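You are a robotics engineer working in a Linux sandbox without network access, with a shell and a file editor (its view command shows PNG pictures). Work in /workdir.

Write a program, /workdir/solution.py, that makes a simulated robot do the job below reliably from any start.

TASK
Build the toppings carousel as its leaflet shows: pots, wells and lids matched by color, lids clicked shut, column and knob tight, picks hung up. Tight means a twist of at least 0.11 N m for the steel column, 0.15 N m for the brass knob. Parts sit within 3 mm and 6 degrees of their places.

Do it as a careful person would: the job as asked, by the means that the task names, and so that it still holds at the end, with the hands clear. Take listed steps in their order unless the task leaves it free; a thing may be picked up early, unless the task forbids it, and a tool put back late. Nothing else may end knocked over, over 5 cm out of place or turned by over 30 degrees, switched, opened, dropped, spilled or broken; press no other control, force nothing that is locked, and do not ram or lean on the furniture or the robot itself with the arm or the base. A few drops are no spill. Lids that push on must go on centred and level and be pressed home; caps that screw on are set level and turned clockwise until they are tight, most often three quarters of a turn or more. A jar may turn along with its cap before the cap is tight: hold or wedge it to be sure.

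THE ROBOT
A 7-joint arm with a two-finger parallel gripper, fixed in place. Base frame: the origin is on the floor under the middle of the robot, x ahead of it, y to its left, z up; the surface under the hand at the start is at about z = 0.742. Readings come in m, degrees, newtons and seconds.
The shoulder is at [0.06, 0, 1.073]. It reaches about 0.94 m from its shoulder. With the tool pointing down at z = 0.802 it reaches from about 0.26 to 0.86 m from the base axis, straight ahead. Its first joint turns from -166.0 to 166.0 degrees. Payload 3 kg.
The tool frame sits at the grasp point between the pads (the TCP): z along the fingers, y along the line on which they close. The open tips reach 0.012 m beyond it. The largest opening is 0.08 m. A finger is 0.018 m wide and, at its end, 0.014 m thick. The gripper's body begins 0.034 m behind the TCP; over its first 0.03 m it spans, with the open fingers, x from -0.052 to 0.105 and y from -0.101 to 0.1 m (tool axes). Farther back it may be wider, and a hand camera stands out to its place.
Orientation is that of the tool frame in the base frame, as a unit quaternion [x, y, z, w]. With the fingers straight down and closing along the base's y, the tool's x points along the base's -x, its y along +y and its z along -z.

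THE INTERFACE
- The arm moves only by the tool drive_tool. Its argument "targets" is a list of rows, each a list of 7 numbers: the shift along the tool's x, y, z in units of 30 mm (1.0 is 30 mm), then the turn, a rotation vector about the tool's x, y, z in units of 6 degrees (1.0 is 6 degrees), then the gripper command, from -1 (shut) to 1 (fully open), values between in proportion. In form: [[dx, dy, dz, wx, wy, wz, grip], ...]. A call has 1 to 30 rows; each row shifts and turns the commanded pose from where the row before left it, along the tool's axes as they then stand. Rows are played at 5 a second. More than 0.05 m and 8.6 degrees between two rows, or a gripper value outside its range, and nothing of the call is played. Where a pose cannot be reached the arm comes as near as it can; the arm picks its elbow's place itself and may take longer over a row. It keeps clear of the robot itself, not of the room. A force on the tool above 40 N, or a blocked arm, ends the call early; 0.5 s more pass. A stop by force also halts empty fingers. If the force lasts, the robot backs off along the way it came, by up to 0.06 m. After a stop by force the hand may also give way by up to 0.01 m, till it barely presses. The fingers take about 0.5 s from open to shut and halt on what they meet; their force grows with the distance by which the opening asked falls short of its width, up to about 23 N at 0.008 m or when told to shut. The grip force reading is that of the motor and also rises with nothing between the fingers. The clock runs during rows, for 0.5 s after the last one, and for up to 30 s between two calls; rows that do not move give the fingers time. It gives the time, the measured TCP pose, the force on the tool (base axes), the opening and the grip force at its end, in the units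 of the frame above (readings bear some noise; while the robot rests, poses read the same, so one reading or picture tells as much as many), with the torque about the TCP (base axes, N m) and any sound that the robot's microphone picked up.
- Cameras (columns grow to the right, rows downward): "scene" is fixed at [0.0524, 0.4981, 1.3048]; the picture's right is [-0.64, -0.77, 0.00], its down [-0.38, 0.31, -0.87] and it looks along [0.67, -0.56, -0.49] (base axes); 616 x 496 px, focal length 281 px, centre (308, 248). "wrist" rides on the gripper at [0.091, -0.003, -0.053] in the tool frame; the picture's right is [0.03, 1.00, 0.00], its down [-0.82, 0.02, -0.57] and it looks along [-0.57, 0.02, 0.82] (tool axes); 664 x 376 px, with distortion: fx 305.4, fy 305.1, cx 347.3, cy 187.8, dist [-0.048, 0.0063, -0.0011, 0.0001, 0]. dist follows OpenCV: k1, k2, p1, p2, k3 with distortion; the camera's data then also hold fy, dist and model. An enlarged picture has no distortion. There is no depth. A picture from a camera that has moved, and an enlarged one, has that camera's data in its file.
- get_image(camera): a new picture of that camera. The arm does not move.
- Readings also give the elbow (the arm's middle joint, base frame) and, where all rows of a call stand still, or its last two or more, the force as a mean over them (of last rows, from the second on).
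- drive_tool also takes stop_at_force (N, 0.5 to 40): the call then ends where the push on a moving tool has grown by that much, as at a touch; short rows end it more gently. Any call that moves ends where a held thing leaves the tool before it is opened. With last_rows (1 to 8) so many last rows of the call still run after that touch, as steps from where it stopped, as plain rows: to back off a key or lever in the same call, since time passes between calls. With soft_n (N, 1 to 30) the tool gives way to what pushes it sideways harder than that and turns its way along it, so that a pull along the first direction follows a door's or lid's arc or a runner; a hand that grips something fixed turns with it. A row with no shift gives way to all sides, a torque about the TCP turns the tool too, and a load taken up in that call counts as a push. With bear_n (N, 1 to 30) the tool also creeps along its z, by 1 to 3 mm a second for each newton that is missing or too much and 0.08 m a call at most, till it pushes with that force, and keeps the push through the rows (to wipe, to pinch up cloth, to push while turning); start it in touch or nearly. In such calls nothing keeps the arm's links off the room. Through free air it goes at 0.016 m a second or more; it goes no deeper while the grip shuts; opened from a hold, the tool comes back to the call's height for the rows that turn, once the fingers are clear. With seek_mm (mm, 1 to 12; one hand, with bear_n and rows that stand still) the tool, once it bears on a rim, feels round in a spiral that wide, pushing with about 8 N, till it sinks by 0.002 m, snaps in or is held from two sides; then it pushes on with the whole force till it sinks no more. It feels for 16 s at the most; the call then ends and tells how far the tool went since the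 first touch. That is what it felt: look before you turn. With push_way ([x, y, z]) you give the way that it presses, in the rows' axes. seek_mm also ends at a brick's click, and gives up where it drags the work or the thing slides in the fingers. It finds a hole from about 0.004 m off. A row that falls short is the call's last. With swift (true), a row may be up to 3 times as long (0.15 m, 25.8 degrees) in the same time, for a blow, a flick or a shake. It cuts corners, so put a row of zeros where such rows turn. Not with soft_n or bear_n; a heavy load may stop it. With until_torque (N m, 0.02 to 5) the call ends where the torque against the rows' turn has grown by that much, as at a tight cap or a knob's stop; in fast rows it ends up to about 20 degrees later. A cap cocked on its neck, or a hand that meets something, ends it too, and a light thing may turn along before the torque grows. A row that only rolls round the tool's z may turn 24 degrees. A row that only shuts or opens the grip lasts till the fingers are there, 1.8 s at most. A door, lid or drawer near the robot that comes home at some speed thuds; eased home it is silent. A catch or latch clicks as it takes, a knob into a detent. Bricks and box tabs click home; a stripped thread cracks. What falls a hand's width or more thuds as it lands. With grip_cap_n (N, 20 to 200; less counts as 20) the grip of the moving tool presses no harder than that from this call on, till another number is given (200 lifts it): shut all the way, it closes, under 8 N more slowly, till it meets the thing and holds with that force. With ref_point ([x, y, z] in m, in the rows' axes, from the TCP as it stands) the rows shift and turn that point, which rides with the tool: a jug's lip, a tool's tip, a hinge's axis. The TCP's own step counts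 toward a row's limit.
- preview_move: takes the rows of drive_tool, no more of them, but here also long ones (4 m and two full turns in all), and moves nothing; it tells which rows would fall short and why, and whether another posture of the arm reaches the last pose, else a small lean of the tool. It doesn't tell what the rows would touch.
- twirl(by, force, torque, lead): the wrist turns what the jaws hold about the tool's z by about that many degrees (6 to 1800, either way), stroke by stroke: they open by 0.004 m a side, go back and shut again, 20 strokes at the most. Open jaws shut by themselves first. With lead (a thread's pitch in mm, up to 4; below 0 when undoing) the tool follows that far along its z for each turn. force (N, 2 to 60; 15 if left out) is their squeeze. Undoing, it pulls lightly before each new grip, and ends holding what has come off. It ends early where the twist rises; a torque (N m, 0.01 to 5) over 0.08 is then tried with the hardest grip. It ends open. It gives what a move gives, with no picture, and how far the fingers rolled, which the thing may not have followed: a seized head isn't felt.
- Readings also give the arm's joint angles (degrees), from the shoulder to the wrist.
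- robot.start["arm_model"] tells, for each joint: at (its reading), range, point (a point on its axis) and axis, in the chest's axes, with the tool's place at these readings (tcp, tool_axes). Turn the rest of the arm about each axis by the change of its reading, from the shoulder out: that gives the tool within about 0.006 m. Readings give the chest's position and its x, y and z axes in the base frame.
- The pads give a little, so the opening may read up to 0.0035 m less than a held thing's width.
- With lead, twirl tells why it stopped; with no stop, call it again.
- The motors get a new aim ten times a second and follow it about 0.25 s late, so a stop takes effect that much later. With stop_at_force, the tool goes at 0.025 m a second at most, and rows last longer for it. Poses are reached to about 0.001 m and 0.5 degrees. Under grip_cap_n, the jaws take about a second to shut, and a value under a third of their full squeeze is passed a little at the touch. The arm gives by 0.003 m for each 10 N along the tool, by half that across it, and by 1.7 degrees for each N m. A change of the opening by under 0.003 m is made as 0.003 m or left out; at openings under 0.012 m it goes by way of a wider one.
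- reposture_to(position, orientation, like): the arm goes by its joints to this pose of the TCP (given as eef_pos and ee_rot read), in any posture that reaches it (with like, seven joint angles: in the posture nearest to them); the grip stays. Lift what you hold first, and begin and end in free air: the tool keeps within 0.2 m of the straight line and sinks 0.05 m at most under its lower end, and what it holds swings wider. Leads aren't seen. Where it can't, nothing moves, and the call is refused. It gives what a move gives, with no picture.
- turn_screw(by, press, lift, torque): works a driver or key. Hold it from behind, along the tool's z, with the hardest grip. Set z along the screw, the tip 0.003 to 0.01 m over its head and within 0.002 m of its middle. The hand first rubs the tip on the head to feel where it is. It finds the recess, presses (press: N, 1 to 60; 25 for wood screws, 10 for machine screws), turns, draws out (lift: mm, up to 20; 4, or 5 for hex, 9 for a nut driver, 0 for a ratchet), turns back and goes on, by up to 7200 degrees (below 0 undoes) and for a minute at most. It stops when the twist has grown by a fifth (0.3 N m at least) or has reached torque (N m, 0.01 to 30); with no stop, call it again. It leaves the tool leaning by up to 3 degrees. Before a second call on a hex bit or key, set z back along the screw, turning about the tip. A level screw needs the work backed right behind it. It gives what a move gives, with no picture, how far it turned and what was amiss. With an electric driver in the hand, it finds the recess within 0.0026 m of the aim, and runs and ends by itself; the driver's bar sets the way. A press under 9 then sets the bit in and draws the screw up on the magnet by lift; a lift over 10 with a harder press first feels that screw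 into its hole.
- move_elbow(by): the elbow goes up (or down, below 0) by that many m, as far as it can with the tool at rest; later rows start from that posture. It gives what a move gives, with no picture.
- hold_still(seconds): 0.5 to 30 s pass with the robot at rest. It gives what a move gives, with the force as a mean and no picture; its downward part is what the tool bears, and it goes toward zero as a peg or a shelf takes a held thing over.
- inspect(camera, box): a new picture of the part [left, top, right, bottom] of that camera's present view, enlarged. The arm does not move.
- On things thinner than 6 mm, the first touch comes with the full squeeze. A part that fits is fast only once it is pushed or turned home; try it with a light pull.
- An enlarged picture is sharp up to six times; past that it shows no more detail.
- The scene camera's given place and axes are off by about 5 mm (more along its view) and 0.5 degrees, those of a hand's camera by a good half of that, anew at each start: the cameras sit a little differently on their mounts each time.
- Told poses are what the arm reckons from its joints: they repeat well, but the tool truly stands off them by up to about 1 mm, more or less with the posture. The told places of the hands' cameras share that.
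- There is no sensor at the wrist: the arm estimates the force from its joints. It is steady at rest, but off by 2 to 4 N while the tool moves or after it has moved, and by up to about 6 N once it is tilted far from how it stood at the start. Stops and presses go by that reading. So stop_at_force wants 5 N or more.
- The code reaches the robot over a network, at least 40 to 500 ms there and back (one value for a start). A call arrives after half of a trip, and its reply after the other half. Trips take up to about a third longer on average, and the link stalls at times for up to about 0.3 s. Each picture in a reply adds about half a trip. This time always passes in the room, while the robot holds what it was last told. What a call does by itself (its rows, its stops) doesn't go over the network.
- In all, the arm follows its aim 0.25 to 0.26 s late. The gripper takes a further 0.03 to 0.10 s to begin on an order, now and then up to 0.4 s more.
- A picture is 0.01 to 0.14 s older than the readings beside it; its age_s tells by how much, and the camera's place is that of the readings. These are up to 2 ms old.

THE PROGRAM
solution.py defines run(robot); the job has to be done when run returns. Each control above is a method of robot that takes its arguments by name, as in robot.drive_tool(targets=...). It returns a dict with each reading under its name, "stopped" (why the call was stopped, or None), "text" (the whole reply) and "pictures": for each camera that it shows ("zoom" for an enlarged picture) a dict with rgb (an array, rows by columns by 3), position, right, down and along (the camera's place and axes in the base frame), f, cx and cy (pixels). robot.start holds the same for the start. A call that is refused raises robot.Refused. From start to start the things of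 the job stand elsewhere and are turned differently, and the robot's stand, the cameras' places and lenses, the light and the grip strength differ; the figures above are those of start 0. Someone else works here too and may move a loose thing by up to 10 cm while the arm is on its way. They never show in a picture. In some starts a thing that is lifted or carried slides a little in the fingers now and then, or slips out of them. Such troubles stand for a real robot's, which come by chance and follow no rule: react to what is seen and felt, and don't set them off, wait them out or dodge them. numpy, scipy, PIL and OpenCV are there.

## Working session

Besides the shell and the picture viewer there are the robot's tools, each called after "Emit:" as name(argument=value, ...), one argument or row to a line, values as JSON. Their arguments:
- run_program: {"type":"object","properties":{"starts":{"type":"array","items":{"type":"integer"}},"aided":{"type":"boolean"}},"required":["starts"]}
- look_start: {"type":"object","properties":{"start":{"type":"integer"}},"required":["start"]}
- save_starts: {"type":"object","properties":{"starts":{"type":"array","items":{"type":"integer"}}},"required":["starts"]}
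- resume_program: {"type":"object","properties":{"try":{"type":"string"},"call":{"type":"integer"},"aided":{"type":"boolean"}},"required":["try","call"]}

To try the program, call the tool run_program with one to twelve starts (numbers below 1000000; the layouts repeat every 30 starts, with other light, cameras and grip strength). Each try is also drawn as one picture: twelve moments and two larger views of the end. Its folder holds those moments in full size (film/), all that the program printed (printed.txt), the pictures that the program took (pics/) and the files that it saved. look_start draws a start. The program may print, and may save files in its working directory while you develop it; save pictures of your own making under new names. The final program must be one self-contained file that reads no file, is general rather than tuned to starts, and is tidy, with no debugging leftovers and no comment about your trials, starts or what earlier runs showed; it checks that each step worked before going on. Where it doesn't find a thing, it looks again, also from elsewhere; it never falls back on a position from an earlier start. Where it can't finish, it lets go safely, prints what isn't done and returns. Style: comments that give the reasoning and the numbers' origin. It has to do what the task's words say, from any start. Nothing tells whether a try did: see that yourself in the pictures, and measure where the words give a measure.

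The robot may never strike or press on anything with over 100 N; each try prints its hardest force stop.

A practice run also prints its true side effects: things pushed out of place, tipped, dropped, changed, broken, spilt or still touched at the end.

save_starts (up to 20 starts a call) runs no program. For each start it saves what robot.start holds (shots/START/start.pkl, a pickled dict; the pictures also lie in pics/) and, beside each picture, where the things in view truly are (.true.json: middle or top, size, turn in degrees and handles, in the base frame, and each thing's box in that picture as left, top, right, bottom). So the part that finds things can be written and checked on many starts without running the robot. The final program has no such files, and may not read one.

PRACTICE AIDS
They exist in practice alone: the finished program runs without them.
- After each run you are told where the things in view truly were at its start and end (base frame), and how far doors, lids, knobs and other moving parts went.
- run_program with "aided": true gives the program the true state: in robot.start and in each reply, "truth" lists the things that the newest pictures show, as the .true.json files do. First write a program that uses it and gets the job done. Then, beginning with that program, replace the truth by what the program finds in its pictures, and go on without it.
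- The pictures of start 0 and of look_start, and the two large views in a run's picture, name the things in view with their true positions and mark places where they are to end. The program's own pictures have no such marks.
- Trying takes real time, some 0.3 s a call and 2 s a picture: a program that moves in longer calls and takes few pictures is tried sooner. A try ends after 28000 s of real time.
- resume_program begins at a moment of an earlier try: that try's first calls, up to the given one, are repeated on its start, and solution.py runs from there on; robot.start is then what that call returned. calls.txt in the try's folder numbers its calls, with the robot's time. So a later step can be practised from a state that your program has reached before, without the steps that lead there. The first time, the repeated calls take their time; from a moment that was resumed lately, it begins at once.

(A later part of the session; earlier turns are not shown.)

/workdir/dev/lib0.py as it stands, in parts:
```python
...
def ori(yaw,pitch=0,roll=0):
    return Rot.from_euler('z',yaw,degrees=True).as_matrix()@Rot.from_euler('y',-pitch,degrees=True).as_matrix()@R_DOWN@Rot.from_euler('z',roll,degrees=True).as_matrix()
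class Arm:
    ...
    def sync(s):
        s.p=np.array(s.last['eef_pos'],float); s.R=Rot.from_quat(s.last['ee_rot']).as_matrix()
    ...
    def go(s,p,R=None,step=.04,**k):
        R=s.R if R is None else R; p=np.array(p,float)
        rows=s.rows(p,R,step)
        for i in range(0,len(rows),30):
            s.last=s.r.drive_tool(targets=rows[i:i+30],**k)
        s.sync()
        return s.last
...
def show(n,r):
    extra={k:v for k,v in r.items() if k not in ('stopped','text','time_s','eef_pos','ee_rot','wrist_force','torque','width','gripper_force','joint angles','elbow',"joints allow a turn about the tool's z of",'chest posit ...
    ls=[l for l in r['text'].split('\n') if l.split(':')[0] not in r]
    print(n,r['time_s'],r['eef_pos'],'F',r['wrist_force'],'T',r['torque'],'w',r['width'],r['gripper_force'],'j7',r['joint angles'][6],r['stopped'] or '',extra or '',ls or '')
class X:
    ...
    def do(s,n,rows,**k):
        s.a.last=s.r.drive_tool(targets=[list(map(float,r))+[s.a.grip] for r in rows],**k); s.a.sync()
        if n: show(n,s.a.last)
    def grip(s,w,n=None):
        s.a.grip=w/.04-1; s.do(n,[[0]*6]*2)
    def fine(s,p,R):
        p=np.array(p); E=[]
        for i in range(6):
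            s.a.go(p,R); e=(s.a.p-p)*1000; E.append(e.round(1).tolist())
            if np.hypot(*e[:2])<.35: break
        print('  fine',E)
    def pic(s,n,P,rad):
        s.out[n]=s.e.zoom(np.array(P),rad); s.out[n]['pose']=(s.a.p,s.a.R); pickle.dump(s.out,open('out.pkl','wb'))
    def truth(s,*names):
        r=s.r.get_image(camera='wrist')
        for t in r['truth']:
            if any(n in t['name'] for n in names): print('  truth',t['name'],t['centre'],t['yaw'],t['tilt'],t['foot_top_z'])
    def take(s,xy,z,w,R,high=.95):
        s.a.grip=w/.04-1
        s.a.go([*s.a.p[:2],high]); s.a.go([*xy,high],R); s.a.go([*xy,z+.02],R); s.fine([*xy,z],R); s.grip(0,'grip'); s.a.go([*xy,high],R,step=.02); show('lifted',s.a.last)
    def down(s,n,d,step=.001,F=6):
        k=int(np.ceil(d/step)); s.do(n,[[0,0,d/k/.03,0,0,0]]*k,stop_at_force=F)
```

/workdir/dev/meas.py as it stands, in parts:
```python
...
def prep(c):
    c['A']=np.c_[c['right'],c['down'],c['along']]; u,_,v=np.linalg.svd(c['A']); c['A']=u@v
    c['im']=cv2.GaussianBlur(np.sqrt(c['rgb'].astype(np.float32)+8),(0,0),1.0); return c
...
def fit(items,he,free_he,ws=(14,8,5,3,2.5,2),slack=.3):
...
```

```bash
cd /workdir; head -32 runs/006_start0/printed.txt; tail -3 runs/006_start0/calls.txt; cat > dev/mont.py <<'E'
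import sys,pickle,cv2,numpy as np
o=pickle.load(open(sys.argv[1],'rb')); ks=sys.argv[2:] or list(o)
ims=[]
for k in ks:
    im=cv2.resize(o[k]['rgb'][::-1,::-1],(498,283),interpolation=cv2.INTER_AREA); im=(255*(im/255.)**.75).astype(np.uint8); cv2.putText(im,k,(5,18),0,.6,(255,255,0),1); ims.append(im)
while len(ims)%3: ims.append(ims[0]*0)
cv2.imwrite('/tmp/a.png',np.vstack([np.hstack(ims[i:i+3]) for i in range(0,len(ims),3)])[:,:,::-1])
E
python3 dev/mont.py runs/006_start0/out.pkl
```

```text
  fine [[0.6, 0.4, 1.6], [-0.7, -0.5, -0.6], [0.0, 0.5, -0.8], [0.2, -0.1, 0.3]]
grip 10.2 [0.6928, -0.2059, 0.7559] F [-0.3, 1.9, -0.3] T [-0.3, -0.01, 0.0] w 0.0372 23.7 j7 -6.7  {'mean force': [-0.24, 1.69, -0.42]} 
lifted 12.4 [0.6927, -0.2063, 0.9002] F [0.2, 1.6, -2.3] T [-0.1, 0.16, -0.29] w 0.0372 22.7 j7 -4.7   
  fine [[-0.1, 0.7, 0.1], [0.6, -0.1, -0.3], [-0.1, 0.4, 0.5], [-0.6, -0.4, 0.2], [-0.2, 0.2, -0.1]]
ring1 25.5 [0.5352, 0.0911, 0.7993] F [-0.3, 0.3, 0.8] T [-0.07, -0.07, 0.11] w 0.0372 23.0 j7 1.7   
ring2 30.1 [0.5355, 0.0911, 0.7747] F [-0.7, 0.9, 1.7] T [-0.17, 0.05, 0.14] w 0.0372 22.8 j7 1.8 stopped in row 20: the force on the tool changed by as much as was asked; the commanded pose now lies on the row's line, as far along as the tool got {'stopped in row 20': "the force on the tool changed by as much as was asked; the commanded pose now lies on the row's line, as far along as the tool got"} 
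open 31.3 [0.5355, 0.0911, 0.7747] F [-0.2, 0.8, 1.5] T [-0.17, 0.06, 0.15] w 0.0563 0.1 j7 1.8  {'mean force': [-0.28, 0.86, 1.35]} 
  truth carousel base [0.535, 0.091, 0.775] -80.0 0 [0.742, 0.808]
  truth brass ring [0.535, 0.091, 0.762] -164.0 0 [0.757, 0.768]
  fine [[0.3, -0.4, -0.1], [-0.1, -0.3, -0.4]]
grip 39.4 [0.7853, 0.2087, 0.7686] F [0.7, 0.2, -0.4] T [-0.32, 0.05, -0.04] w 0.0262 23.0 j7 1.3  {'mean force': [0.42, 0.47, -0.29]} 
lifted 41.5 [0.7856, 0.2085, 0.9] F [0.1, 1.1, -2.5] T [-0.18, -0.04, 0.02] w 0.0262 23.5 j7 1.1   
Traceback (most recent call last):
  File "solution.py", line 86, in run
    a.go([*B,.87],R); x.pic('tt',a.p-[0,0,.008],.06);x.pic('tt2',a.p-[0,0,.005],.02); x.truth('turnt')
                      ~~~~~^^^^^^^^^^^^^^^^^^^^^^^^^
  File "solution.py", line 70, in pic
    s.out[n]=s.e.zoom(np.array(P),rad); s.out[n]['pose']=(s.a.p,s.a.R); pickle.dump(s.out,open('out.pkl','wb'))
             ~~~~~~~~^^^^^^^^^^^^^^^^^
  File "solution.py", line 46, in zoom
    return s.a.r.inspect(camera='wrist',box=[int(u-h),int(v-h),int(u+h),int(v+h)])['pictures']['zoom']
           ~~~~~~~~~~~~~^^^^^^^^^^^^^^^^^^^^^^^^^^^^^^^^^^^^^^^^^^^^^^^^^^^^^^^^^^
Refused: 479 is not a number from 0 to 376
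27 39.4 s drive_tool
28 41.5 s drive_tool
29 43.7 s drive_tool
```

View /tmp/a.png

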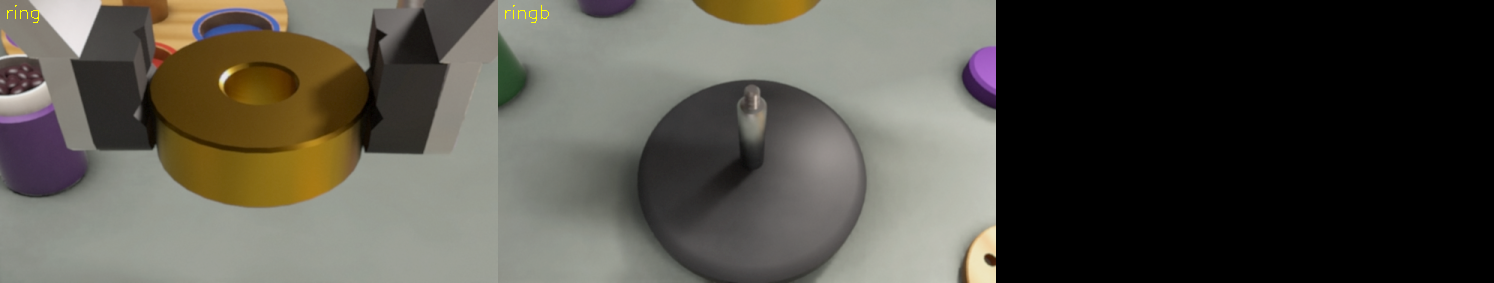

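```bash
cd /workdir && python3 - <<'E'
for f in ('dev/lib0.py','solution.py'):
    s=open(f).read()
    s=s.replace("box=[int(u-h),int(v-h),int(u+h),int(v+h)]","box=[max(0,int(u-h)),max(0,int(v-h)),min(664,int(u+h)),min(376,int(v+h))]")
    s=s.replace("r['stopped'] or '',extra","extra")
    open(f,'w').write(s)
E
```

```text
(no output)
```

Emit:
run_program(
  starts=[0],
  aided=true,
)

```text
start 0: the program ran to its end; ended at 199 s after 67 calls; force stops 0; side effects: the hand isn't clear of carousel post; picture: runs/007_start0/film.png
truly, at the start (base frame, m): carousel base middle [0.535, 0.091, 0.775], turned -80.0 degrees; brass ring middle [0.693, -0.206, 0.747], turned 169.0 degrees; bamboo turntable middle [0.786, 0.208, 0.757], turned -78.0 degrees; pick hanger middle [0.503, -0.038, 0.749], turned 35.0 degrees; red topping pot middle [0.409, 0.214, 0.765], turned -74.0 degrees; blue topping pot middle [0.638, 0.37, 0.765], turned 112.0 degrees; green topping pot middle [0.561, 0.254, 0.765], turned -139.0 degrees; yellow topping pot middle [0.393, 0.277, 0.765], turned -166.0 degrees; purple topping pot middle [0.651, 0.219, 0.765], turned 62.0 degrees; fruit pick middle [0.805, -0.147, 0.788], turned -136.0 degrees; fruit pick middle [0.799, -0.189, 0.788], turned 127.0 degrees; steel column middle [0.782, 0.054, 0.794], turned 98.0 degrees; brass knob middle [0.685, 0.126, 0.753], turned 54.0 degrees; red pot lid middle [0.668, -0.088, 0.748], turned 44.0 degrees; blue pot lid middle [0.589, -0.173, 0.748], turned 33.0 degrees; green pot lid middle [0.762, -0.285, 0.748], turned 107.0 degrees
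truly, at the end (base frame, m): carousel base middle [0.535, 0.09, 0.775], turned -79.0 degrees; brass ring middle [0.64, -0.19, 0.747], turned 165.0 degrees; bamboo turntable middle [0.535, 0.09, 0.772], turned -83.0 degrees; pick hanger middle [0.503, -0.038, 0.749], turned 35.0 degrees; red topping pot middle [0.409, 0.214, 0.765], turned -74.0 degrees; blue topping pot middle [0.638, 0.37, 0.765], turned 112.0 degrees; green topping pot middle [0.561, 0.254, 0.765], turned -139.0 degrees; yellow topping pot middle [0.393, 0.277, 0.765], turned -166.0 degrees; purple topping pot middle [0.651, 0.219, 0.765], turned 62.0 degrees; fruit pick middle [0.811, -0.105, 0.788], turned 75.0 degrees; fruit pick middle [0.805, -0.147, 0.788], turned -136.0 degrees; fruit pick middle [0.799, -0.189, 0.788], turned 127.0 degrees; steel column middle [0.535, 0.09, 0.852], turned 104.0 degrees; brass knob middle [0.685, 0.126, 0.753], turned 54.0 degrees; red pot lid middle [0.668, -0.088, 0.748], turned 44.0 degrees; blue pot lid middle [0.589, -0.173, 0.748], turned 33.0 degrees
0.0546, 0.8152] F [0.1, 1.1, -0.5] T [-0.36, -0.03, -0.24] w 0.017 20.3 j7 0.0 {'mean force': [-0.16, 1.38, -0.18]} 
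lifted 63.9 [0.782, 0.0545, 0.959] F [-0.1, 1.1, -1.2] T [-0.18, 0.09, -0.12] w 0.017 20.7 j7 0.3  
  fine [[1.0, 0.0, 0.6], [0.0, 0.6, -0.5], [-0.4, -0.6, 0.3], [0.2, 0.1, -0.5]]
col1 73.0 [0.5352, 0.0907, 0.8772] F [0.7, -0.3, -1.1] T [-0.06, 0.09, 0.07] w 0.017 20.7 j7 1.6 {'stopped in row 11': "the force on the tool changed by as much as was asked; the commanded pose now lies on the row's line, as far along as the tool got"} 
  truth carousel base [0.535, 0.09, 0.775] -80.0 0 [0.742, 0.808]
  truth steel column [0.535, 0.09, 0.856] 104.0 0 [0.804, 0.909]
seek 90.5 [0.5352, 0.0908, 0.8769] F [0.2, 1.3, 7.3] T [-0.43, 0.27, 0.05] w 0.017 20.5 j7 0.3 {'mean force': [1.08, 2.2, 6.89], 'the tool went since the first touch': [0.0, 0.0002, -0.0003]} 
  truth carousel base [0.535, 0.091, 0.775] -78.0 0 [0.742, 0.808]
  truth steel column [0.535, 0.091, 0.856] 106.0 0 [0.803, 0.909]
twirl 117.0 [0.5351, 0.091, 0.8756] F [0.6, 1.2, 1.2] T [-0.26, 0.05, -0.14] w 0.028 0.1 j7 1.4 {'mean force': [0.72, 1.09, 1.06], 'fingers rolled': 360.0, 'strokes': 4} 
  truth carousel base [0.535, 0.091, 0.775] -78.0 0 [0.742, 0.808]
  truth bamboo turntable [0.535, 0.09, 0.772] -83.0 0 [0.757, 0.787]
  truth steel column [0.535, 0.091, 0.855] 105.0 0 [0.803, 0.908]
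twirl 143.8 [0.535, 0.0908, 0.8739] F [-0.4, 0.1, -0.2] T [-0.2, 0.01, -0.11] w 0.028 0.0 j7 2.5 {'mean force': [-0.41, 0.16, -0.26], 'fingers rolled': 360.0, 'strokes': 4} 
  truth carousel base [0.535, 0.091, 0.775] -78.0 0 [0.742, 0.808]
  truth bamboo turntable [0.535, 0.09, 0.772] -83.0 0 [0.757, 0.787]
  truth steel column [0.535, 0.091, 0.854] 106.0 0 [0.802, 0.907]
twirl 170.6 [0.5353, 0.0907, 0.8729] F [0.2, 0.0, -0.3] T [-0.12, 0.05, -0.01] w 0.028 0.1 j7 2.3 {'mean force': [0.36, 0.0, -0.37], 'fingers rolled': 360.0, 'strokes': 4} 
  truth carousel base [0.535, 0.09, 0.775] -79.0 0 [0.742, 0.808]
  truth bamboo turntable [0.535, 0.09, 0.772] -83.0 0 [0.757, 0.787]
  truth steel column [0.535, 0.09, 0.853] 105.0 0 [0.801, 0.906]
twirl 198.4 [0.5354, 0.0906, 0.8723] F [0.5, 2.4, 0.1] T [-0.48, 0.05, -0.12] w 0.028 0.1 j7 2.4 {'mean force': [0.55, 2.41, 0.05], 'fingers rolled': 360.0, 'strokes': 4} 
  truth carousel base [0.535, 0.09, 0.775] -79.0 0 [0.742, 0.808]
  truth bamboo turntable [0.535, 0.09, 0.772] -83.0 0 [0.757, 0.787]
  truth steel column [0.535, 0.09, 0.852] 104.0 0 [0.8, 0.905]
```

```bash
cd /workdir; tail -n +13 runs/007_start0/printed.txt | head -22; tail -3 runs/007_start0/calls.txt; python3 dev/mont.py runs/007_start0/out.pkl tt tt2 col col2 col3 col4
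```

```text
  truth bamboo turntable [0.536, 0.09, 0.859] -84.0 0 [0.843, 0.874]
  fine [[1.1, 0.0, -0.3], [-1.1, 0.2, 0.4], [0.4, 0.6, -0.7], [-0.4, -0.3, 0.3], [0.7, -0.4, 0.3], [-0.1, 0.5, -0.4]]
tt1 46.9 [0.5346, 0.0917, 0.8124] F [0.2, 2.2, -0.4] T [-0.13, 0.17, 0.01] w 0.0262 23.3 j7 1.9  
tt2 52.4 [0.5345, 0.0916, 0.7893] F [1.2, 1.3, 0.7] T [-0.3, 0.17, 0.18] w 0.0262 23.1 j7 2.1  
open 53.6 [0.5345, 0.0916, 0.789] F [0.6, 0.8, 1.6] T [-0.29, 0.19, 0.0] w 0.0452 0.2 j7 2.5 {'mean force': [0.65, 0.81, 1.29]} 
  truth carousel base [0.535, 0.091, 0.775] -80.0 0 [0.742, 0.808]
  truth bamboo turntable [0.535, 0.09, 0.772] -84.0 0 [0.757, 0.787]
  fine [[0.2, -0.2, -0.6]]
grip 61.6 [0.7823, 0.0546, 0.8152] F [0.1, 1.1, -0.5] T [-0.36, -0.03, -0.24] w 0.017 20.3 j7 0.0 {'mean force': [-0.16, 1.38, -0.18]} 
lifted 63.9 [0.782, 0.0545, 0.959] F [-0.1, 1.1, -1.2] T [-0.18, 0.09, -0.12] w 0.017 20.7 j7 0.3  
  fine [[1.0, 0.0, 0.6], [0.0, 0.6, -0.5], [-0.4, -0.6, 0.3], [0.2, 0.1, -0.5]]
col1 73.0 [0.5352, 0.0907, 0.8772] F [0.7, -0.3, -1.1] T [-0.06, 0.09, 0.07] w 0.017 20.7 j7 1.6 {'stopped in row 11': "the force on the tool changed by as much as was asked; the commanded pose now lies on the row's line, as far along as the tool got"} 
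  truth carousel base [0.535, 0.09, 0.775] -80.0 0 [0.742, 0.808]
  truth steel column [0.535, 0.09, 0.856] 104.0 0 [0.804, 0.909]
seek 90.5 [0.5352, 0.0908, 0.8769] F [0.2, 1.3, 7.3] T [-0.43, 0.27, 0.05] w 0.017 20.5 j7 0.3 {'mean force': [1.08, 2.2, 6.89], 'the tool went since the first touch': [0.0, 0.0002, -0.0003]} 
  truth carousel base [0.535, 0.091, 0.775] -78.0 0 [0.742, 0.808]
  truth steel column [0.535, 0.091, 0.856] 106.0 0 [0.803, 0.909]
twirl 117.0 [0.5351, 0.091, 0.8756] F [0.6, 1.2, 1.2] T [-0.26, 0.05, -0.14] w 0.028 0.1 j7 1.4 {'mean force': [0.72, 1.09, 1.06], 'fingers rolled': 360.0, 'strokes': 4} 
  truth carousel base [0.535, 0.091, 0.775] -78.0 0 [0.742, 0.808]
  truth bamboo turntable [0.535, 0.09, 0.772] -83.0 0 [0.757, 0.787]
  truth steel column [0.535, 0.091, 0.855] 105.0 0 [0.803, 0.908]
twirl 143.8 [0.535, 0.0908, 0.8739] F [-0.4, 0.1, -0.2] T [-0.2, 0.01, -0.11] w 0.028 0.0 j7 2.5 {'mean force': [-0.41, 0.16, -0.26], 'fingers rolled': 360.0, 'strokes': 4} 
65 198.4 s twirl
66 198.5 s get_image
67 198.8 s inspect
```

View /tmp/a.png

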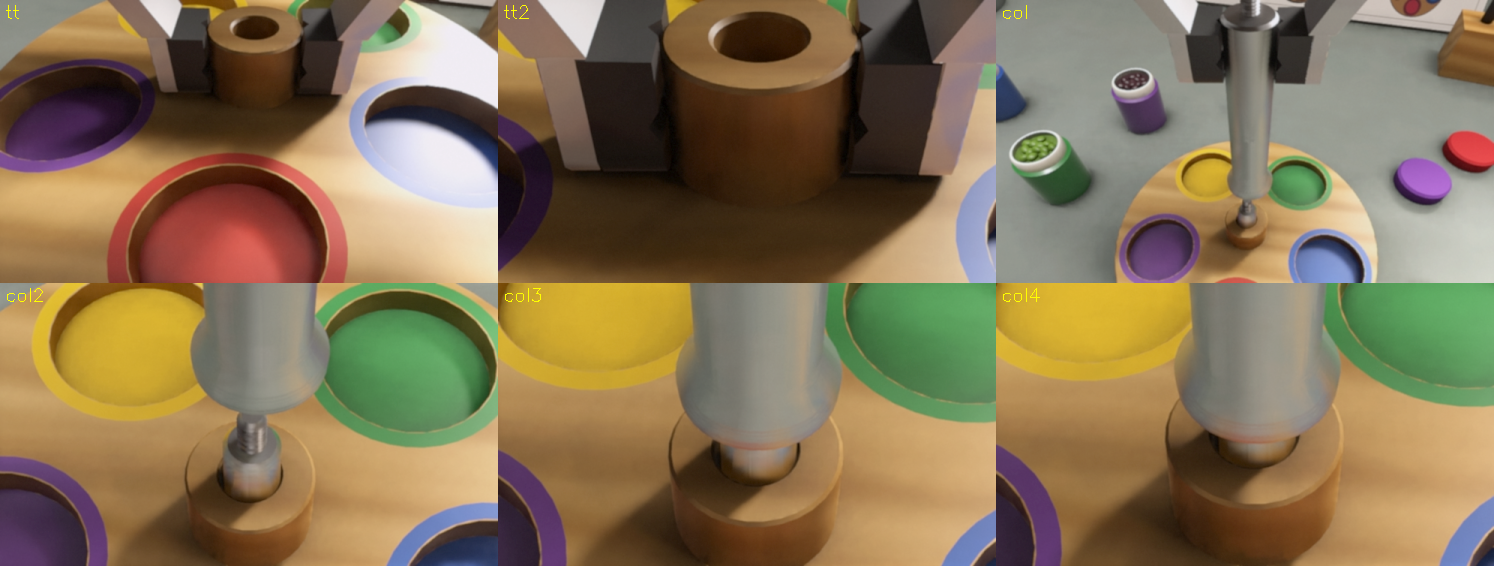

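```bash
cd /workdir && head -3 runs/007_start0/printed.txt; cat dev/lib0.py > solution.py; cat >> solution.py <<'E'
def run(robot):
    x=X(robot); a=x.a; Z=.742; B=[.5348,.0912]; R=ori(10)
    x.grip(0,'grip')
    for i in range(3): x.do('roll',[[0,0,.001/12/.03/5,0,0,1]]*5)
    x.truth('column','base')
    x.grip(.028); x.do('back',[[0,0,0,0,0,-3]]*5)
    for i in range(2):
        a.last=robot.twirl(by=720,force=20,torque=.14,lead=1); a.sync(); print(a.last['text'][-330:]); show('twirl',a.last); x.truth('column','base','turnt')
    x.grip(0,'grip')
    for i in range(4): x.do('roll',[[0,0,0,0,0,.2]]*5); x.truth('column','base')
    for i in range(2): x.do('roll+15',[[0]*6]*8+[[0,0,0,0,0,.2]]*5,bear_n=15); x.truth('column','base')
    x.grip(.028,'open')
E
```

```text
  fine [[0.6, 0.4, 1.6], [-0.7, -0.5, -0.6], [0.0, 0.5, -0.8], [0.2, -0.1, 0.3]]
grip 10.4 [0.6929, -0.2058, 0.7559] F [-0.3, 1.8, -0.3] T [-0.31, -0.01, 0.0] w 0.0 18.5 j7 -6.8 {'mean force': [-0.18, 1.75, -0.46]} 
lifted 12.6 [0.6922, -0.2063, 0.9] F [0.6, 1.3, 0.5] T [-0.19, 0.14, -0.29] w 0.0 17.5 j7 -4.5  
```

Emit:
resume_program(
  try="007_start0",
  call=66,
  aided=true,
)

```text
start 0: the program ran to its end; ended at 260 s after 25 calls; force stops 0; side effects: the hand isn't clear of carousel post; picture: runs/008_start0/film.png
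truly, at the start (base frame, m): carousel base middle [0.535, 0.091, 0.775], turned -80.0 degrees; brass ring middle [0.693, -0.206, 0.747], turned 169.0 degrees; bamboo turntable middle [0.786, 0.208, 0.757], turned -78.0 degrees; pick hanger middle [0.503, -0.038, 0.749], turned 35.0 degrees; red topping pot middle [0.409, 0.214, 0.765], turned -74.0 degrees; blue topping pot middle [0.638, 0.37, 0.765], turned 112.0 degrees; green topping pot middle [0.561, 0.254, 0.765], turned -139.0 degrees; yellow topping pot middle [0.393, 0.277, 0.765], turned -166.0 degrees; purple topping pot middle [0.651, 0.219, 0.765], turned 62.0 degrees; fruit pick middle [0.805, -0.147, 0.788], turned -136.0 degrees; fruit pick middle [0.799, -0.189, 0.788], turned 127.0 degrees; steel column middle [0.782, 0.054, 0.794], turned 98.0 degrees; brass knob middle [0.685, 0.126, 0.753], turned 54.0 degrees; red pot lid middle [0.668, -0.088, 0.748], turned 44.0 degrees; blue pot lid middle [0.589, -0.173, 0.748], turned 33.0 degrees; green pot lid middle [0.762, -0.285, 0.748], turned 107.0 degrees
truly, at the end (base frame, m): carousel base middle [0.535, 0.088, 0.775], turned -82.0 degrees; brass ring middle [0.64, -0.19, 0.747], turned 165.0 degrees; bamboo turntable middle [0.535, 0.087, 0.772], turned -87.0 degrees; pick hanger middle [0.503, -0.038, 0.749], turned 35.0 degrees; red topping pot middle [0.409, 0.214, 0.765], turned -74.0 degrees; blue topping pot middle [0.638, 0.37, 0.765], turned 112.0 degrees; green topping pot middle [0.561, 0.254, 0.765], turned -139.0 degrees; yellow topping pot middle [0.393, 0.277, 0.765], turned -166.0 degrees; purple topping pot middle [0.651, 0.219, 0.765], turned 62.0 degrees; steel column middle [0.535, 0.088, 0.852], turned -147.0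 degrees; brass knob middle [0.685, 0.126, 0.753], turned 54.0 degrees; red pot lid middle [0.668, -0.088, 0.748], turned 44.0 degrees; blue pot lid middle [0.589, -0.173, 0.748], turned 33.0 degrees; green pot lid middle [0.762, -0.285, 0.748], turned 107.0 degrees; yellow pot lid middle [0.487, -0.265, 0.748], turned 176.0 degrees; purple pot lid middle [0.624, -0.041, 0.748], turned -79.0 degrees
le [0.535, 0.088, 0.772] -86.0 0 [0.757, 0.787]
  truth steel column [0.535, 0.089, 0.852] -135.0 0 [0.799, 0.904]
, 0.19, -0.21]
width: 0.0278
gripper_force: 0.0
joint angles: [-4.2, 9.7, 14.3, 140.8, -4.6, 29.8, -79.4]
elbow: [0.193, 0.0112, 1.3711]
chest position: [0.0001, -0.0, 1.073]
chest axes: [[1.0, 0.0, 0.0], [0.0, 1.0, 0.0], [0.0, 0.0, 1.0]]
fingers rolled: 2.0
strokes: 2
stopped: the twist at the wrist rose to the torque asked for
twirl 242.2 [0.5351, 0.0897, 0.8719] F [1.2, 0.5, 0.5] T [-0.04, 0.19, -0.21] w 0.0278 0.0 j7 -79.4 {'mean force': [1.01, 0.6, 0.33], 'fingers rolled': 2.0, 'strokes': 2} 
  truth carousel base [0.535, 0.088, 0.775] -82.0 0 [0.742, 0.808]
  truth bamboo turntable [0.535, 0.088, 0.772] -86.0 0 [0.757, 0.787]
  truth steel column [0.535, 0.088, 0.852] -143.0 0 [0.799, 0.904]
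grip 243.7 [0.5351, 0.0897, 0.8718] F [0.9, 0.6, 0.4] T [-0.04, 0.21, -0.26] w 0.0168 22.6 j7 -79.4 {'mean force': [1.01, 0.75, 0.43]} 
roll 245.4 [0.5351, 0.09, 0.8718] F [0.3, 0.6, 0.3] T [-0.24, 0.05, 0.07] w 0.0168 23.5 j7 -74.1  
  truth carousel base [0.535, 0.088, 0.775] -82.0 0 [0.742, 0.808]
  truth steel column [0.535, 0.088, 0.852] -147.0 0 [0.799, 0.904]
roll 247.2 [0.5352, 0.0897, 0.8718] F [1.2, 1.8, 1.4] T [-0.11, 0.29, 0.22] w 0.017 22.8 j7 -68.3  
  truth carousel base [0.535, 0.088, 0.775] -82.0 0 [0.742, 0.808]
  truth steel column [0.535, 0.088, 0.852] -147.0 0 [0.799, 0.904]
roll 249.1 [0.5354, 0.0899, 0.8718] F [1.1, 0.7, 0.2] T [-0.1, 0.16, 0.24] w 0.017 23.2 j7 -62.4  
  truth carousel base [0.535, 0.088, 0.775] -82.0 0 [0.742, 0.808]
  truth steel column [0.535, 0.088, 0.852] -147.0 0 [0.799, 0.904]
roll 251.0 [0.5357, 0.0901, 0.8718] F [-0.2, 1.1, 0.3] T [-0.14, 0.1, 0.0] w 0.017 22.6 j7 -56.5  
  truth carousel base [0.535, 0.088, 0.775] -82.0 0 [0.742, 0.808]
  truth steel column [0.535, 0.088, 0.852] -147.0 0 [0.799, 0.904]
roll+15 254.5 [0.5361, 0.0901, 0.8713] F [-2.1, 2.9, 13.5] T [-0.42, 0.22, 0.15] w 0.0168 22.8 j7 -50.8  
  truth carousel base [0.535, 0.088, 0.775] -82.0 0 [0.742, 0.808]
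  truth steel column [0.535, 0.088, 0.852] -147.0 0 [0.799, 0.904]
roll+15 258.0 [0.5363, 0.09, 0.8708] F [-3.0, 2.1, 17.0] T [-0.29, 0.36, 0.02] w 0.017 22.9 j7 -44.5  
  truth carousel base [0.535, 0.088, 0.775] -82.0 0 [0.742, 0.808]
  truth steel column [0.535, 0.088, 0.852] -147.0 0 [0.799, 0.904]
open 259.9 [0.5363, 0.09, 0.8708] F [1.3, 2.6, 0.9] T [-0.24, 0.24, -0.17] w 0.028 0.0 j7 -44.5 {'mean force': [1.25, 2.62, 1.04]}
```

```bash
cd /workdir; ls runs; head -32 runs/008*/printed.txt
```

```text
003_start0
004_start0
005_start0
006_start0
007_start0
008_start0
grip 199.9 [0.5357, 0.0907, 0.8724] F [0.5, 2.7, 0.1] T [-0.52, 0.07, -0.09] w 0.017 22.9 j7 2.4 {'mean force': [0.54, 2.61, 0.13]} 
roll 201.5 [0.5357, 0.0907, 0.8723] F [0.5, 2.5, 1.2] T [-0.55, 0.18, -0.07] w 0.017 22.8 j7 33.0  
roll 203.2 [0.5357, 0.0907, 0.8721] F [1.3, 1.6, -0.8] T [-0.27, 0.22, -0.03] w 0.017 23.0 j7 61.6  
roll 204.8 [0.5358, 0.0906, 0.872] F [0.1, 1.0, 0.2] T [-0.43, 0.24, 0.08] w 0.0173 23.0 j7 90.2  
  truth carousel base [0.535, 0.09, 0.775] -79.0 0 [0.742, 0.808]
  truth steel column [0.535, 0.09, 0.852] 12.0 0 [0.799, 0.905]
back 208.0 [0.5355, 0.0907, 0.872] F [0.8, 0.8, -0.1] T [-0.06, 0.12, -0.1] w 0.0283 0.1 j7 2.1  
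 0.23, -0.14]
width: 0.028
gripper_force: 0.1
joint angles: [-4.4, 9.7, 14.5, 141.2, -5.0, 28.9, -81.6]
elbow: [0.193, 0.0112, 1.3711]
chest position: [0.0001, -0.0, 1.073]
chest axes: [[1.0, 0.0, 0.0], [0.0, 1.0, 0.0], [0.0, 0.0, 1.0]]
fingers rolled: 130.0
strokes: 4
stopped: the twist at the wrist rose to the torque asked for
twirl 231.4 [0.5354, 0.0901, 0.8717] F [0.4, 1.1, -0.7] T [-0.28, 0.23, -0.14] w 0.028 0.1 j7 -81.6 {'mean force': [0.47, 1.01, -0.67], 'fingers rolled': 130.0, 'strokes': 4} 
  truth carousel base [0.535, 0.089, 0.775] -81.0 0 [0.742, 0.808]
  truth bamboo turntable [0.535, 0.088, 0.772] -86.0 0 [0.757, 0.787]
  truth steel column [0.535, 0.089, 0.852] -135.0 0 [0.799, 0.904]
, 0.19, -0.21]
width: 0.0278
gripper_force: 0.0
joint angles: [-4.2, 9.7, 14.3, 140.8, -4.6, 29.8, -79.4]
elbow: [0.193, 0.0112, 1.3711]
chest position: [0.0001, -0.0, 1.073]
chest axes: [[1.0, 0.0, 0.0], [0.0, 1.0, 0.0], [0.0, 0.0, 1.0]]
fingers rolled: 2.0
strokes: 2
stopped: the twist at the wrist rose to the torque asked for
twirl 242.2 [0.5351, 0.0897, 0.8719] F [1.2, 0.5, 0.5] T [-0.04, 0.19, -0.21] w 0.0278 0.0 j7 -79.4 {'mean force': [1.01, 0.6, 0.33], 'fingers rolled': 2.0, 'strokes': 2} 
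```

```bash
cd /workdir && cat > dev/m3.py <<'E'
from meas import *
o=pickle.load(open('runs/004_start0/out.pkl','rb')); he=np.load('dev/he0.npy')
v=[prep(o[f'bamboo turntable{k}']) for k in range(3)]
def O(d,r,z,a=0,b=180): return ('o',0,0,d[r],d[z] if z else 0,a,b)
def wells(d,r,z='h',a=0,b=180): return [('o',d['p']*np.cos(d['a']/50+k*2*np.pi/5),d['p']*np.sin(d['a']/50+k*2*np.pi/5),d[r],d[z],a,b) for k in range(5)]
f=lambda d:[O(d,'R','h2',0,180),O(d,'r','H2',0,80),O(d,'b','H'),O(d,'r','h',0,60)]+wells(d,'wo')+wells(d,'wi','h',100,180)+wells(d,'wi','fl',130,180)
d=dict(X=785.4,Y=208.9,Z=742,R=85.4,h=13.2,h2=12.7,r=13.2,H=29.7,H2=29.4,b=6,p=56.7,a=50*np.radians(192),wo=26,wi=21.7,fl=5)
fit([dict(views=v,feats=f,d=d,fixed='Z')],he,False,ws=(4,3,2,2),slack=.2); print({k:round(float(v),2) for k,v in d.items()},np.degrees(d['a']/50))
E
python3 dev/m3.py
cat >> dev/lib0.py <<'E'
    def where(s,name,xy,yaw=None,high=.97):
        yaw=np.degrees(np.arctan2(xy[1],xy[0]-.06)) if yaw is None else yaw
        s.a.go([*s.a.p[:2],high]); s.a.go([*xy,high],ori(yaw))
        return s.tr(name,xy)
    def tr(s,name,xy):
        T=[t for t in s.r.get_image(camera='wrist')['truth'] if name in t['name']]
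        t=min(T,key=lambda t:np.hypot(*(np.array(t['centre'][:2])-xy))); return np.array(t['centre'][:2]),t
    def tighten(s,name):
        a=s.a
        for i in range(3):
            a.last=s.r.twirl(by=1800,force=20,torque=.16,lead=1); a.sync(); show('twirl',a.last); print(a.last['stopped'],a.last['text'][-60:]); s.truth(name,'base')
            if 'rose' in a.last['text']: break
        for g in (a.last['width'],0):
            s.grip(g); T=[]
            for i in range(12): s.do('',[[0,0,0,0,0,.3]]*3); T.append(a.last['torque'][2])
            print('torque',g,T,np.mean(T))
        s.truth(name,'base'); s.grip(.04)
E
cat dev/lib0.py > solution.py; cat >> solution.py <<'E'
def run(robot):
    x=X(robot); a=x.a; Z=.742; B=[.5348,.0912]; R=ori(10)
    x.take(x.where('ring',[.68,-.2])[0],Z+.0135,.056,ori(-18),.9)
    a.go([*B,.87],R)
    x.fine([*B,Z+.0135+.069],R); x.down('ring1',.025); x.down('ring2',.034,.0015,8); x.grip(.056,'open'); x.truth('ring','base')
    a.go([*B,.90],R); x.pic('ringon',[*B,Z+.03],.06)
    x.take(x.where('turnt',[.75,.2])[0],Z+.027,.045,ori(16),.9)
    a.go([*B,.87],R)
    x.fine([*B,Z+.027+.069],R); x.down('tt1',.025); x.down('tt2',.024); x.grip(.045,'open'); x.truth('turnt','base')
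    a.go([*B,.90],R); x.pic('tton',[*B,Z+.055],.03)
    x.take(x.where('column',[.75,.05])[0],Z+.074,.045,ori(4),.96)
    a.go([*B,.90],R)
    x.fine([*B,Z+.074+.069],R); x.down('col1',.015,.0007); x.truth('column','base')
    x.tighten('column')
    C=['red','blue','green','yellow','purple']
    for kind,XY in (('topping',[(.409,.214),(.638,.37),(.561,.254),(.393,.277),(.651,.219)]),('pot lid',[(.668,-.088),(.589,-.173),(.762,-.285),(.487,-.265),(.624,-.041)])):
      for k,(c,xy) in enumerate(zip(C,XY)):
        pot=kind=='topping'; g=.036 if pot else .0135
        xy,_=x.where(c+' '+kind,xy,high=.99); x.take(xy,Z+g,.06,ori(np.degrees(np.arctan2(xy[1],xy[0]-.06)) if k<4 or pot else -60),.99)
        a.go([*B,.99],R); B,t=x.tr('turnt',B); ang=t['yaw']+270+72*k
        W=B+.0568*np.array([np.cos(np.radians(ang)),np.sin(np.radians(ang))])
        yaw=min(((ang+o+180)%360-180 for o in (35,-35,145,-145)),key=lambda y:abs(y-10))
        a.go([*W,.99],ori(yaw)); a.go([*W,Z+.1+g]); 
        if k<3: x.pic(c+kind+'h',a.p-[0,0,g/2],.03); x.pic(c+kind+'t',[*W,Z+(.04 if pot else .07)],.04)
        z=Z+(.042 if pot else .081)+g
        a.go([*W,z+.005]); x.fine([*W,z],ori(yaw)); x.down('in',.016,.001,8); 
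        if not pot:
            x.truth(c,'turnt'); x.down('press',.012,.0005,25); x.truth(c,'turnt')
        x.grip(.05,'open'); a.go([*W,.9]); x.truth(c+' '+kind,'turnt')
        if k<3: x.pic(c+kind+'d',[*W,Z+.06],.04)
    x.take(x.where('hanger',[.5,-.04],high=.99)[0],Z+.019,.04,ori(76),.99)
    a.go([*B,.99],R); B,t=x.tr('column',B); x.pic('hang',a.p-[0,0,.012],.035); x.pic('stud',[*B,.885],.03)
    x.fine([*B,.907+.019],R); x.down('hang',.03,.001,8); x.grip(.04,'open'); x.truth('hanger','base')
    x.take(x.where('knob',[.685,.126],high=.99)[0],Z+.014,.04,ori(12),.99)
    a.go([*B,.99],R); B,t=x.tr('hanger',B); x.pic('knob',a.p-[0,0,.003],.025); x.pic('stud2',[*B,.89],.035)
    x.fine([*B,.907+.014],R); x.down('knob',.015,.0007,6); x.truth('knob'); x.tighten('knob')
    for k,xy in enumerate([(.811,-.105),(.805,-.147),(.799,-.189)]):
        x.take(xy,Z+.077,.03,ori(-10),.95); a.go([.7,0,1.0])
        a.go([*B,1.01],R); B,t=x.tr('hanger',B); ang=t['yaw']-90+120*k
        W=B+.021*np.array([np.cos(np.radians(ang)),np.sin(np.radians(ang))]); yaw=(ang+180+100)%360-100
        if yaw>200: yaw-=180
        a.go([*W,1.01],ori(yaw)); x.pic(f'pick{k}',a.p-[0,0,.03],.05); x.pic(f'hole{k}',[*B,.89],.035)
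        x.fine([*W,.888+.072],ori(yaw)); x.down('pick',.025,.001,6);  x.down('pick',.028,.001,6); x.grip(.02,'open'); a.go([*W,1.0]); x.truth('pick')
        a.go([.7,0,1.0],R)
    a.go([B[0]-.1,B[1],1.0],R); x.pic('end',[*B,.84],.1); x.truth('')
E
```

```text
{'X': 785.99, 'Y': 208.98, 'Z': 742.0, 'R': 85.67, 'h': 12.82, 'h2': 12.24, 'r': 13.29, 'H': 29.31, 'H2': 29.2, 'b': 5.95, 'p': 57.16, 'a': 167.4, 'wo': 25.65, 'wi': 21.12, 'fl': 5.94} 191.82479154491952
```

Emit:
run_program(
  starts=[0],
  aided=true,
)

```text
start 0: the program crashed; ended at 452 s after 276 calls; force stops 1, the hardest at 40 N; side effects: none; picture: runs/009_start0/film.png
truly, at the start (base frame, m): carousel base middle [0.535, 0.091, 0.775], turned -80.0 degrees; brass ring middle [0.693, -0.206, 0.747], turned 169.0 degrees; bamboo turntable middle [0.786, 0.208, 0.757], turned -78.0 degrees; pick hanger middle [0.503, -0.038, 0.749], turned 35.0 degrees; red topping pot middle [0.409, 0.214, 0.765], turned -74.0 degrees; blue topping pot middle [0.638, 0.37, 0.765], turned 112.0 degrees; green topping pot middle [0.561, 0.254, 0.765], turned -139.0 degrees; yellow topping pot middle [0.393, 0.277, 0.765], turned -166.0 degrees; purple topping pot middle [0.651, 0.219, 0.765], turned 62.0 degrees; fruit pick middle [0.805, -0.147, 0.788], turned -136.0 degrees; fruit pick middle [0.799, -0.189, 0.788], turned 127.0 degrees; steel column middle [0.782, 0.054, 0.794], turned 98.0 degrees; brass knob middle [0.685, 0.126, 0.753], turned 54.0 degrees; red pot lid middle [0.668, -0.088, 0.748], turned 44.0 degrees; blue pot lid middle [0.589, -0.173, 0.748], turned 33.0 degrees; green pot lid middle [0.762, -0.285, 0.748], turned 107.0 degrees
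truly, at the end (base frame, m): bamboo turntable middle [0.537, 0.091, 0.783], turned -98.0 degrees; pick hanger middle [0.503, -0.038, 0.749], turned 35.0 degrees; red topping pot middle [0.481, 0.1, 0.797], turned -79.0 degrees; blue topping pot middle [0.655, 0.44, 0.762], turned 168.0 degrees; green topping pot middle [0.578, 0.052, 0.797], turned -175.0 degrees; yellow topping pot middle [0.587, 0.119, 0.797], turned 149.0 degrees; purple topping pot middle [0.527, 0.147, 0.797], turned 106.0 degrees; fruit pick middle [0.811, -0.105, 0.788], turned 75.0 degrees; fruit pick middle [0.805, -0.147, 0.788], turned -136.0 degrees; fruit pick middle [0.799, -0.189, 0.788], turned 127.0 degrees; steel column middle [0.537, 0.092, 0.852], turned -158.0 degrees; brass knob middle [0.685, 0.126, 0.753], turned 54.0 degrees; red pot lid middle [0.481, 0.1, 0.82], turned 79.0 degrees; blue pot lid middle [0.545, -0.201, 0.748], turned 33.0 degrees; green pot lid middle [0.762, -0.285, 0.748], turned 107.0 degrees; yellow pot lid middle [0.487, -0.265, 0.748], turned 176.0 degrees
.5 [0.4818, 0.1004, 0.8278] F [0.3, 1.6, -0.3] T [-0.39, 0.09, -0.12] w 0.0498 0.1 j7 16.2 {'mean force': [0.3, 1.74, -0.11], 'stops so far': '1, the hardest at 40 N'} 
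  truth bamboo turntable [0.537, 0.091, 0.783] -98.0 0 [0.768, 0.798]
  truth red pot lid [0.481, 0.1, 0.82] 79.0 0 [0.814, 0.826]
  fine [[0.4, -0.8, -0.2], [0.0, 0.8, 0.2], [0.2, -1.1, 0.2], [0.1, 0.6, 0.1], [-0.7, -0.2, -0.1], [0.3, 0.7, 0.2]]
grip 423.6 [0.5899, -0.173, 0.7556] F [0.3, 1.7, -1.2] T [-0.38, 0.29, -0.15] w 0.0 18.4 j7 33.9 {'mean force': [0.26, 1.32, -0.81], 'stops so far': '1, the hardest at 40 N'} 
lifted 426.6 [0.5875, -0.1736, 0.9892] F [0.7, 1.8, -0.6] T [-0.34, 0.22, -0.16] w 0.0 17.5 j7 14.4 {'stops so far': '1, the hardest at 40 N'} 
  fine [[-0.1, -0.1, 0.6]]
in 437.7 [0.512, 0.0399, 0.8209] F [-0.3, 1.5, 0.8] T [-0.15, 0.02, 0.08] w 0.0 18.0 j7 8.1 {'stops so far': '1, the hardest at 40 N'} 
  truth bamboo turntable [0.537, 0.091, 0.783] -98.0 0 [0.768, 0.798]
  truth blue topping pot [0.655, 0.44, 0.762] 168.0 90 [0.733, 0.792]
  truth blue pot lid [0.545, -0.201, 0.748] 33.0 0 [0.742, 0.754]
press 443.4 [0.5117, 0.0402, 0.8094] F [0.6, 1.6, 1.9] T [-0.36, 0.2, 0.17] w 0.0 18.1 j7 10.2 {'stops so far': '1, the hardest at 40 N'} 
  truth bamboo turntable [0.537, 0.091, 0.783] -98.0 0 [0.768, 0.798]
  truth blue topping pot [0.655, 0.44, 0.762] 168.0 90 [0.733, 0.792]
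  truth blue pot lid [0.545, -0.201, 0.748] 33.0 0 [0.742, 0.754]
open 445.1 [0.5119, 0.0398, 0.8087] F [1.2, 1.7, 0.0] T [-0.31, 0.16, -0.02] w 0.05 0.1 j7 10.3 {'mean force': [1.0, 1.54, 0.78], 'stops so far': '1, the hardest at 40 N'} 
  truth bamboo turntable [0.537, 0.091, 0.783] -98.0 0 [0.768, 0.798]
  truth blue pot lid [0.545, -0.201, 0.748] 33.0 0 [0.742, 0.754]
Traceback (most recent call last):
  File "solution.py", line 115, in run
    xy,_=x.where(c+' '+kind,xy,high=.99); x.take(xy,Z+g,.06,ori(np.degrees(np.arctan2(xy[1],xy[0]-.06)) if k<4 or pot else -60),.99)
         ~~~~~~~^^^^^^^^^^^^^^^^^^^^^^^^
  File "solution.py", line 83, in where
    return s.tr(name,xy)
           ~~~~^^^^^^^^^
  File "solution.py", line 86, in tr
    t=min(T,key=lambda t:np.hypot(*(np.array(t['centre'][:2])-xy))); return np.array(t['centre'][:2]),t
ValueError: min() iterable argument is empty
```

```bash
cd /workdir; tail -n +14 runs/009_start0/printed.txt | grep -v fine | sed -e "s/'mean force': \[[^]]*\]//; s/the force on the tool changed by as much as was asked; the commanded pose now lies on the row's line, as far along as the tool got/F/; s/ T \[[^]]*\]//; s/'stops so far.*N'//" | head -60 | cut -c1-260; grep -n " 41[0-9]\.\| 40[0-9]\." runs/009_start0/calls.txt
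```

```text
tt1 58.2 [0.5347, 0.0913, 0.825] F [0.4, 0.8, -1.2] w 0.0262 22.9 j7 0.2 {, 'stopped in row 17': "F"} 
tt2 63.7 [0.5348, 0.0914, 0.8017] F [-2.8, -1.2, 1.8] w 0.0262 23.0 j7 0.2 {} 
open 64.9 [0.5347, 0.0913, 0.8004] F [-0.3, 1.1, 1.7] w 0.0452 0.1 j7 0.2 {, } 
  truth carousel base [0.534, 0.091, 0.775] -80.0 0 [0.742, 0.808]
  truth bamboo turntable [0.535, 0.09, 0.783] -84.0 0 [0.768, 0.798]
grip 79.3 [0.7823, 0.0536, 0.8168] F [0.2, 2.3, -1.1] w 0.017 22.2 j7 -1.0 {, } 
lifted 81.6 [0.7806, 0.0536, 0.9596] F [-0.2, 1.1, -2.4] w 0.017 23.6 j7 -0.7 {} 
col1 89.1 [0.5348, 0.0909, 0.8784] F [0.7, 2.1, -0.7] w 0.017 22.4 j7 0.8 {, 'stopped in row 11': "F"} 
  truth carousel base [0.534, 0.09, 0.775] -80.0 0 [0.742, 0.808]
  truth steel column [0.534, 0.09, 0.856] 104.0 0 [0.804, 0.909]
twirl 158.0 [0.5343, 0.0908, 0.8748] F [0.1, 0.3, 0.5] w 0.028 0.1 j7 99.9 {, , 'fingers rolled': 1180.0, 'strokes': 8} 
None ar: 1, the hardest at 40 N
fingers rolled: 1180.0
strokes: 8
  truth carousel base [0.534, 0.09, 0.775] -80.0 0 [0.742, 0.808]
  truth steel column [0.534, 0.09, 0.853] 4.0 0 [0.8, 0.906]
twirl 200.6 [0.5344, 0.0907, 0.8741] F [0.9, 1.9, -0.5] w 0.028 0.0 j7 8.3 {, , 'fingers rolled': 492.0, 'strokes': 5} 
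the twist at the wrist rose to the torque asked for stopped: the twist at the wrist rose to the torque asked for
  truth carousel base [0.534, 0.09, 0.775] -80.0 0 [0.742, 0.808]
  truth steel column [0.534, 0.09, 0.852] -136.0 0 [0.799, 0.904]
torque 0.028 [0.02, -0.2, -0.11, -0.21, -0.14, -0.12, -0.26, -0.05, -0.09, -0.03, -0.2, -0.09] -0.12333333333333335
torque 0 [0.05, 0.16, 0.08, 0.04, 0.02, 0.07, -0.07, -0.05, -0.07, -0.08, 0.09, 0.2] 0.036666666666666674
  truth carousel base [0.537, 0.092, 0.775] -94.0 0 [0.742, 0.808]
  truth steel column [0.537, 0.092, 0.852] -158.0 0 [0.799, 0.904]
grip 248.2 [0.4088, 0.2139, 0.7775] F [0.5, 1.2, 0.8] w 0.041 23.7 j7 -42.8 {, } 
lifted 251.2 [0.4087, 0.2139, 0.9903] F [1.1, 1.5, -0.7] w 0.041 23.1 j7 -28.8 {} 
in 262.6 [0.481, 0.0998, 0.8092] F [0.0, 0.8, 2.1] w 0.041 23.3 j7 -44.0 {, 'stopped in row 15': "F"} 
open 263.9 [0.481, 0.0998, 0.8092] F [0.6, 1.0, 1.1] w 0.05 0.0 j7 -44.0 {, } 
  truth bamboo turntable [0.537, 0.092, 0.783] -98.0 0 [0.768, 0.798]
  truth red topping pot [0.481, 0.1, 0.797] -78.0 0 [0.774, 0.821]
grip 281.1 [0.6377, 0.3702, 0.7779] F [0.0, 1.2, -0.3] w 0.0408 23.2 j7 -23.0 {, } 
lifted 282.6 [0.6377, 0.3708, 0.8766] F [0.3, 0.2, -0.8] w 0.0 17.1 j7 -20.8 {, 'stopped in row 6': 'the held thing left the tool; the commanded pose is now the measured one'} 
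in 294.2 [0.513, 0.041, 0.804] F [1.2, 1.5, 1.2] w 0.0 16.5 j7 7.7 {} 
open 295.5 [0.513, 0.041, 0.8041] F [1.3, 1.3, 1.3] w 0.0498 0.0 j7 7.7 {, } 
  truth bamboo turntable [0.537, 0.092, 0.783] -98.0 0 [0.768, 0.798]
  truth blue topping pot [0.655, 0.44, 0.762] 168.0 90 [0.733, 0.792]
grip 307.4 [0.5611, 0.2542, 0.7788] F [1.2, 0.4, 0.8] w 0.041 23.6 j7 -33.8 {, } 
lifted 310.2 [0.5613, 0.2542, 0.9899] F [0.2, 1.0, -2.1] w 0.041 23.0 j7 -18.0 {} 
in 321.3 [0.5779, 0.0526, 0.8108] F [0.0, 2.1, 2.2] w 0.041 23.6 j7 -17.9 {, 'stopped in row 14': "F"} 
open 322.5 [0.5779, 0.0526, 0.8108] F [0.4, 1.7, 0.8] w 0.05 0.1 j7 -17.9 {, } 
  truth bamboo turntable [0.537, 0.091, 0.783] -98.0 0 [0.768, 0.798]
  truth green topping pot [0.578, 0.052, 0.797] -175.0 0 [0.774, 0.821]
grip 333.8 [0.3926, 0.2781, 0.7775] F [-0.3, 2.2, 0.3] w 0.0408 23.3 j7 -43.7 {, } 
lifted 336.6 [0.394, 0.278, 0.9897] F [1.5, 1.6, -1.9] w 0.0408 23.5 j7 -26.7 {} 
in 348.7 [0.5875, 0.1175, 0.8096] F [0.2, 1.7, 1.5] w 0.0408 23.6 j7 -12.7 {, 'stopped in row 14': "F"} 
open 349.9 [0.5875, 0.1175, 0.8096] F [0.1, 2.0, 0.9] w 0.0498 0.1 j7 -12.7 {, } 
  truth bamboo turntable [0.537, 0.091, 0.783] -99.0 0 [0.768, 0.798]
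  truth yellow topping pot [0.588, 0.117, 0.797] 147.0 0 [0.774, 0.821]
grip 359.8 [0.651, 0.2188, 0.7779] F [0.6, 1.8, -1.0] w 0.041 23.3 j7 -27.0 {, } 
lifted 362.6 [0.6506, 0.2193, 0.99] F [0.8, 0.7, -1.3] w 0.041 22.5 j7 -18.1 {} 
in 373.6 [0.528, 0.1476, 0.8093] F [-1.3, 0.7, 4.1] w 0.041 23.1 j7 -11.9 {, 'stopped in row 16': "F"} 
open 374.9 [0.528, 0.1476, 0.8093] F [-0.5, 0.7, 1.9] w 0.05 0.1 j7 -11.8 {, } 
  truth bamboo turntable [0.537, 0.091, 0.783] -99.0 0 [0.768, 0.798]
  truth purple topping pot [0.528, 0.147, 0.797] 105.0 0 [0.774, 0.821]
grip 386.3 [0.6682, -0.0882, 0.756] F [-0.4, 1.6, 0.9] w 0.0418 22.9 j7 30.2 {, } 
lifted 389.4 [0.6684, -0.0885, 0.9898] F [-0.1, 1.8, -1.7] w 0.0418 22.8 j7 18.5 {} 
in 401.5 [0.4813, 0.1007, 0.8288] F [0.5, 0.7, 3.4] w 0.0418 23.2 j7 15.8 {, 'stopped in row 13': "F"} 
  truth bamboo turntable [0.537, 0.091, 0.783] -99.0 0 [0.768, 0.799]
  truth red topping pot [0.481, 0.1, 0.797] -80.0 0 [0.773, 0.821]
  truth red pot lid [0.481, 0.1, 0.821] 78.0 0 [0.814, 0.827]
236:236 401.5 s drive_tool
237:237 401.6 s get_image
238:238 405.8 s drive_tool
239:239 405.9 s get_image
240:240 407.5 s drive_tool
241:241 408.8 s drive_tool
242:242 409.0 s get_image
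243:243 409.2 s inspect
244:244 410.6 s drive_tool
245:245 413.1 s drive_tool
246:246 413.2 s get_image
247:247 414.4 s drive_tool
248:248 415.2 s drive_tool
249:249 417.2 s drive_tool
250:250 418.1 s drive_tool
251:251 418.9 s drive_tool
252:252 419.8 s drive_tool
```

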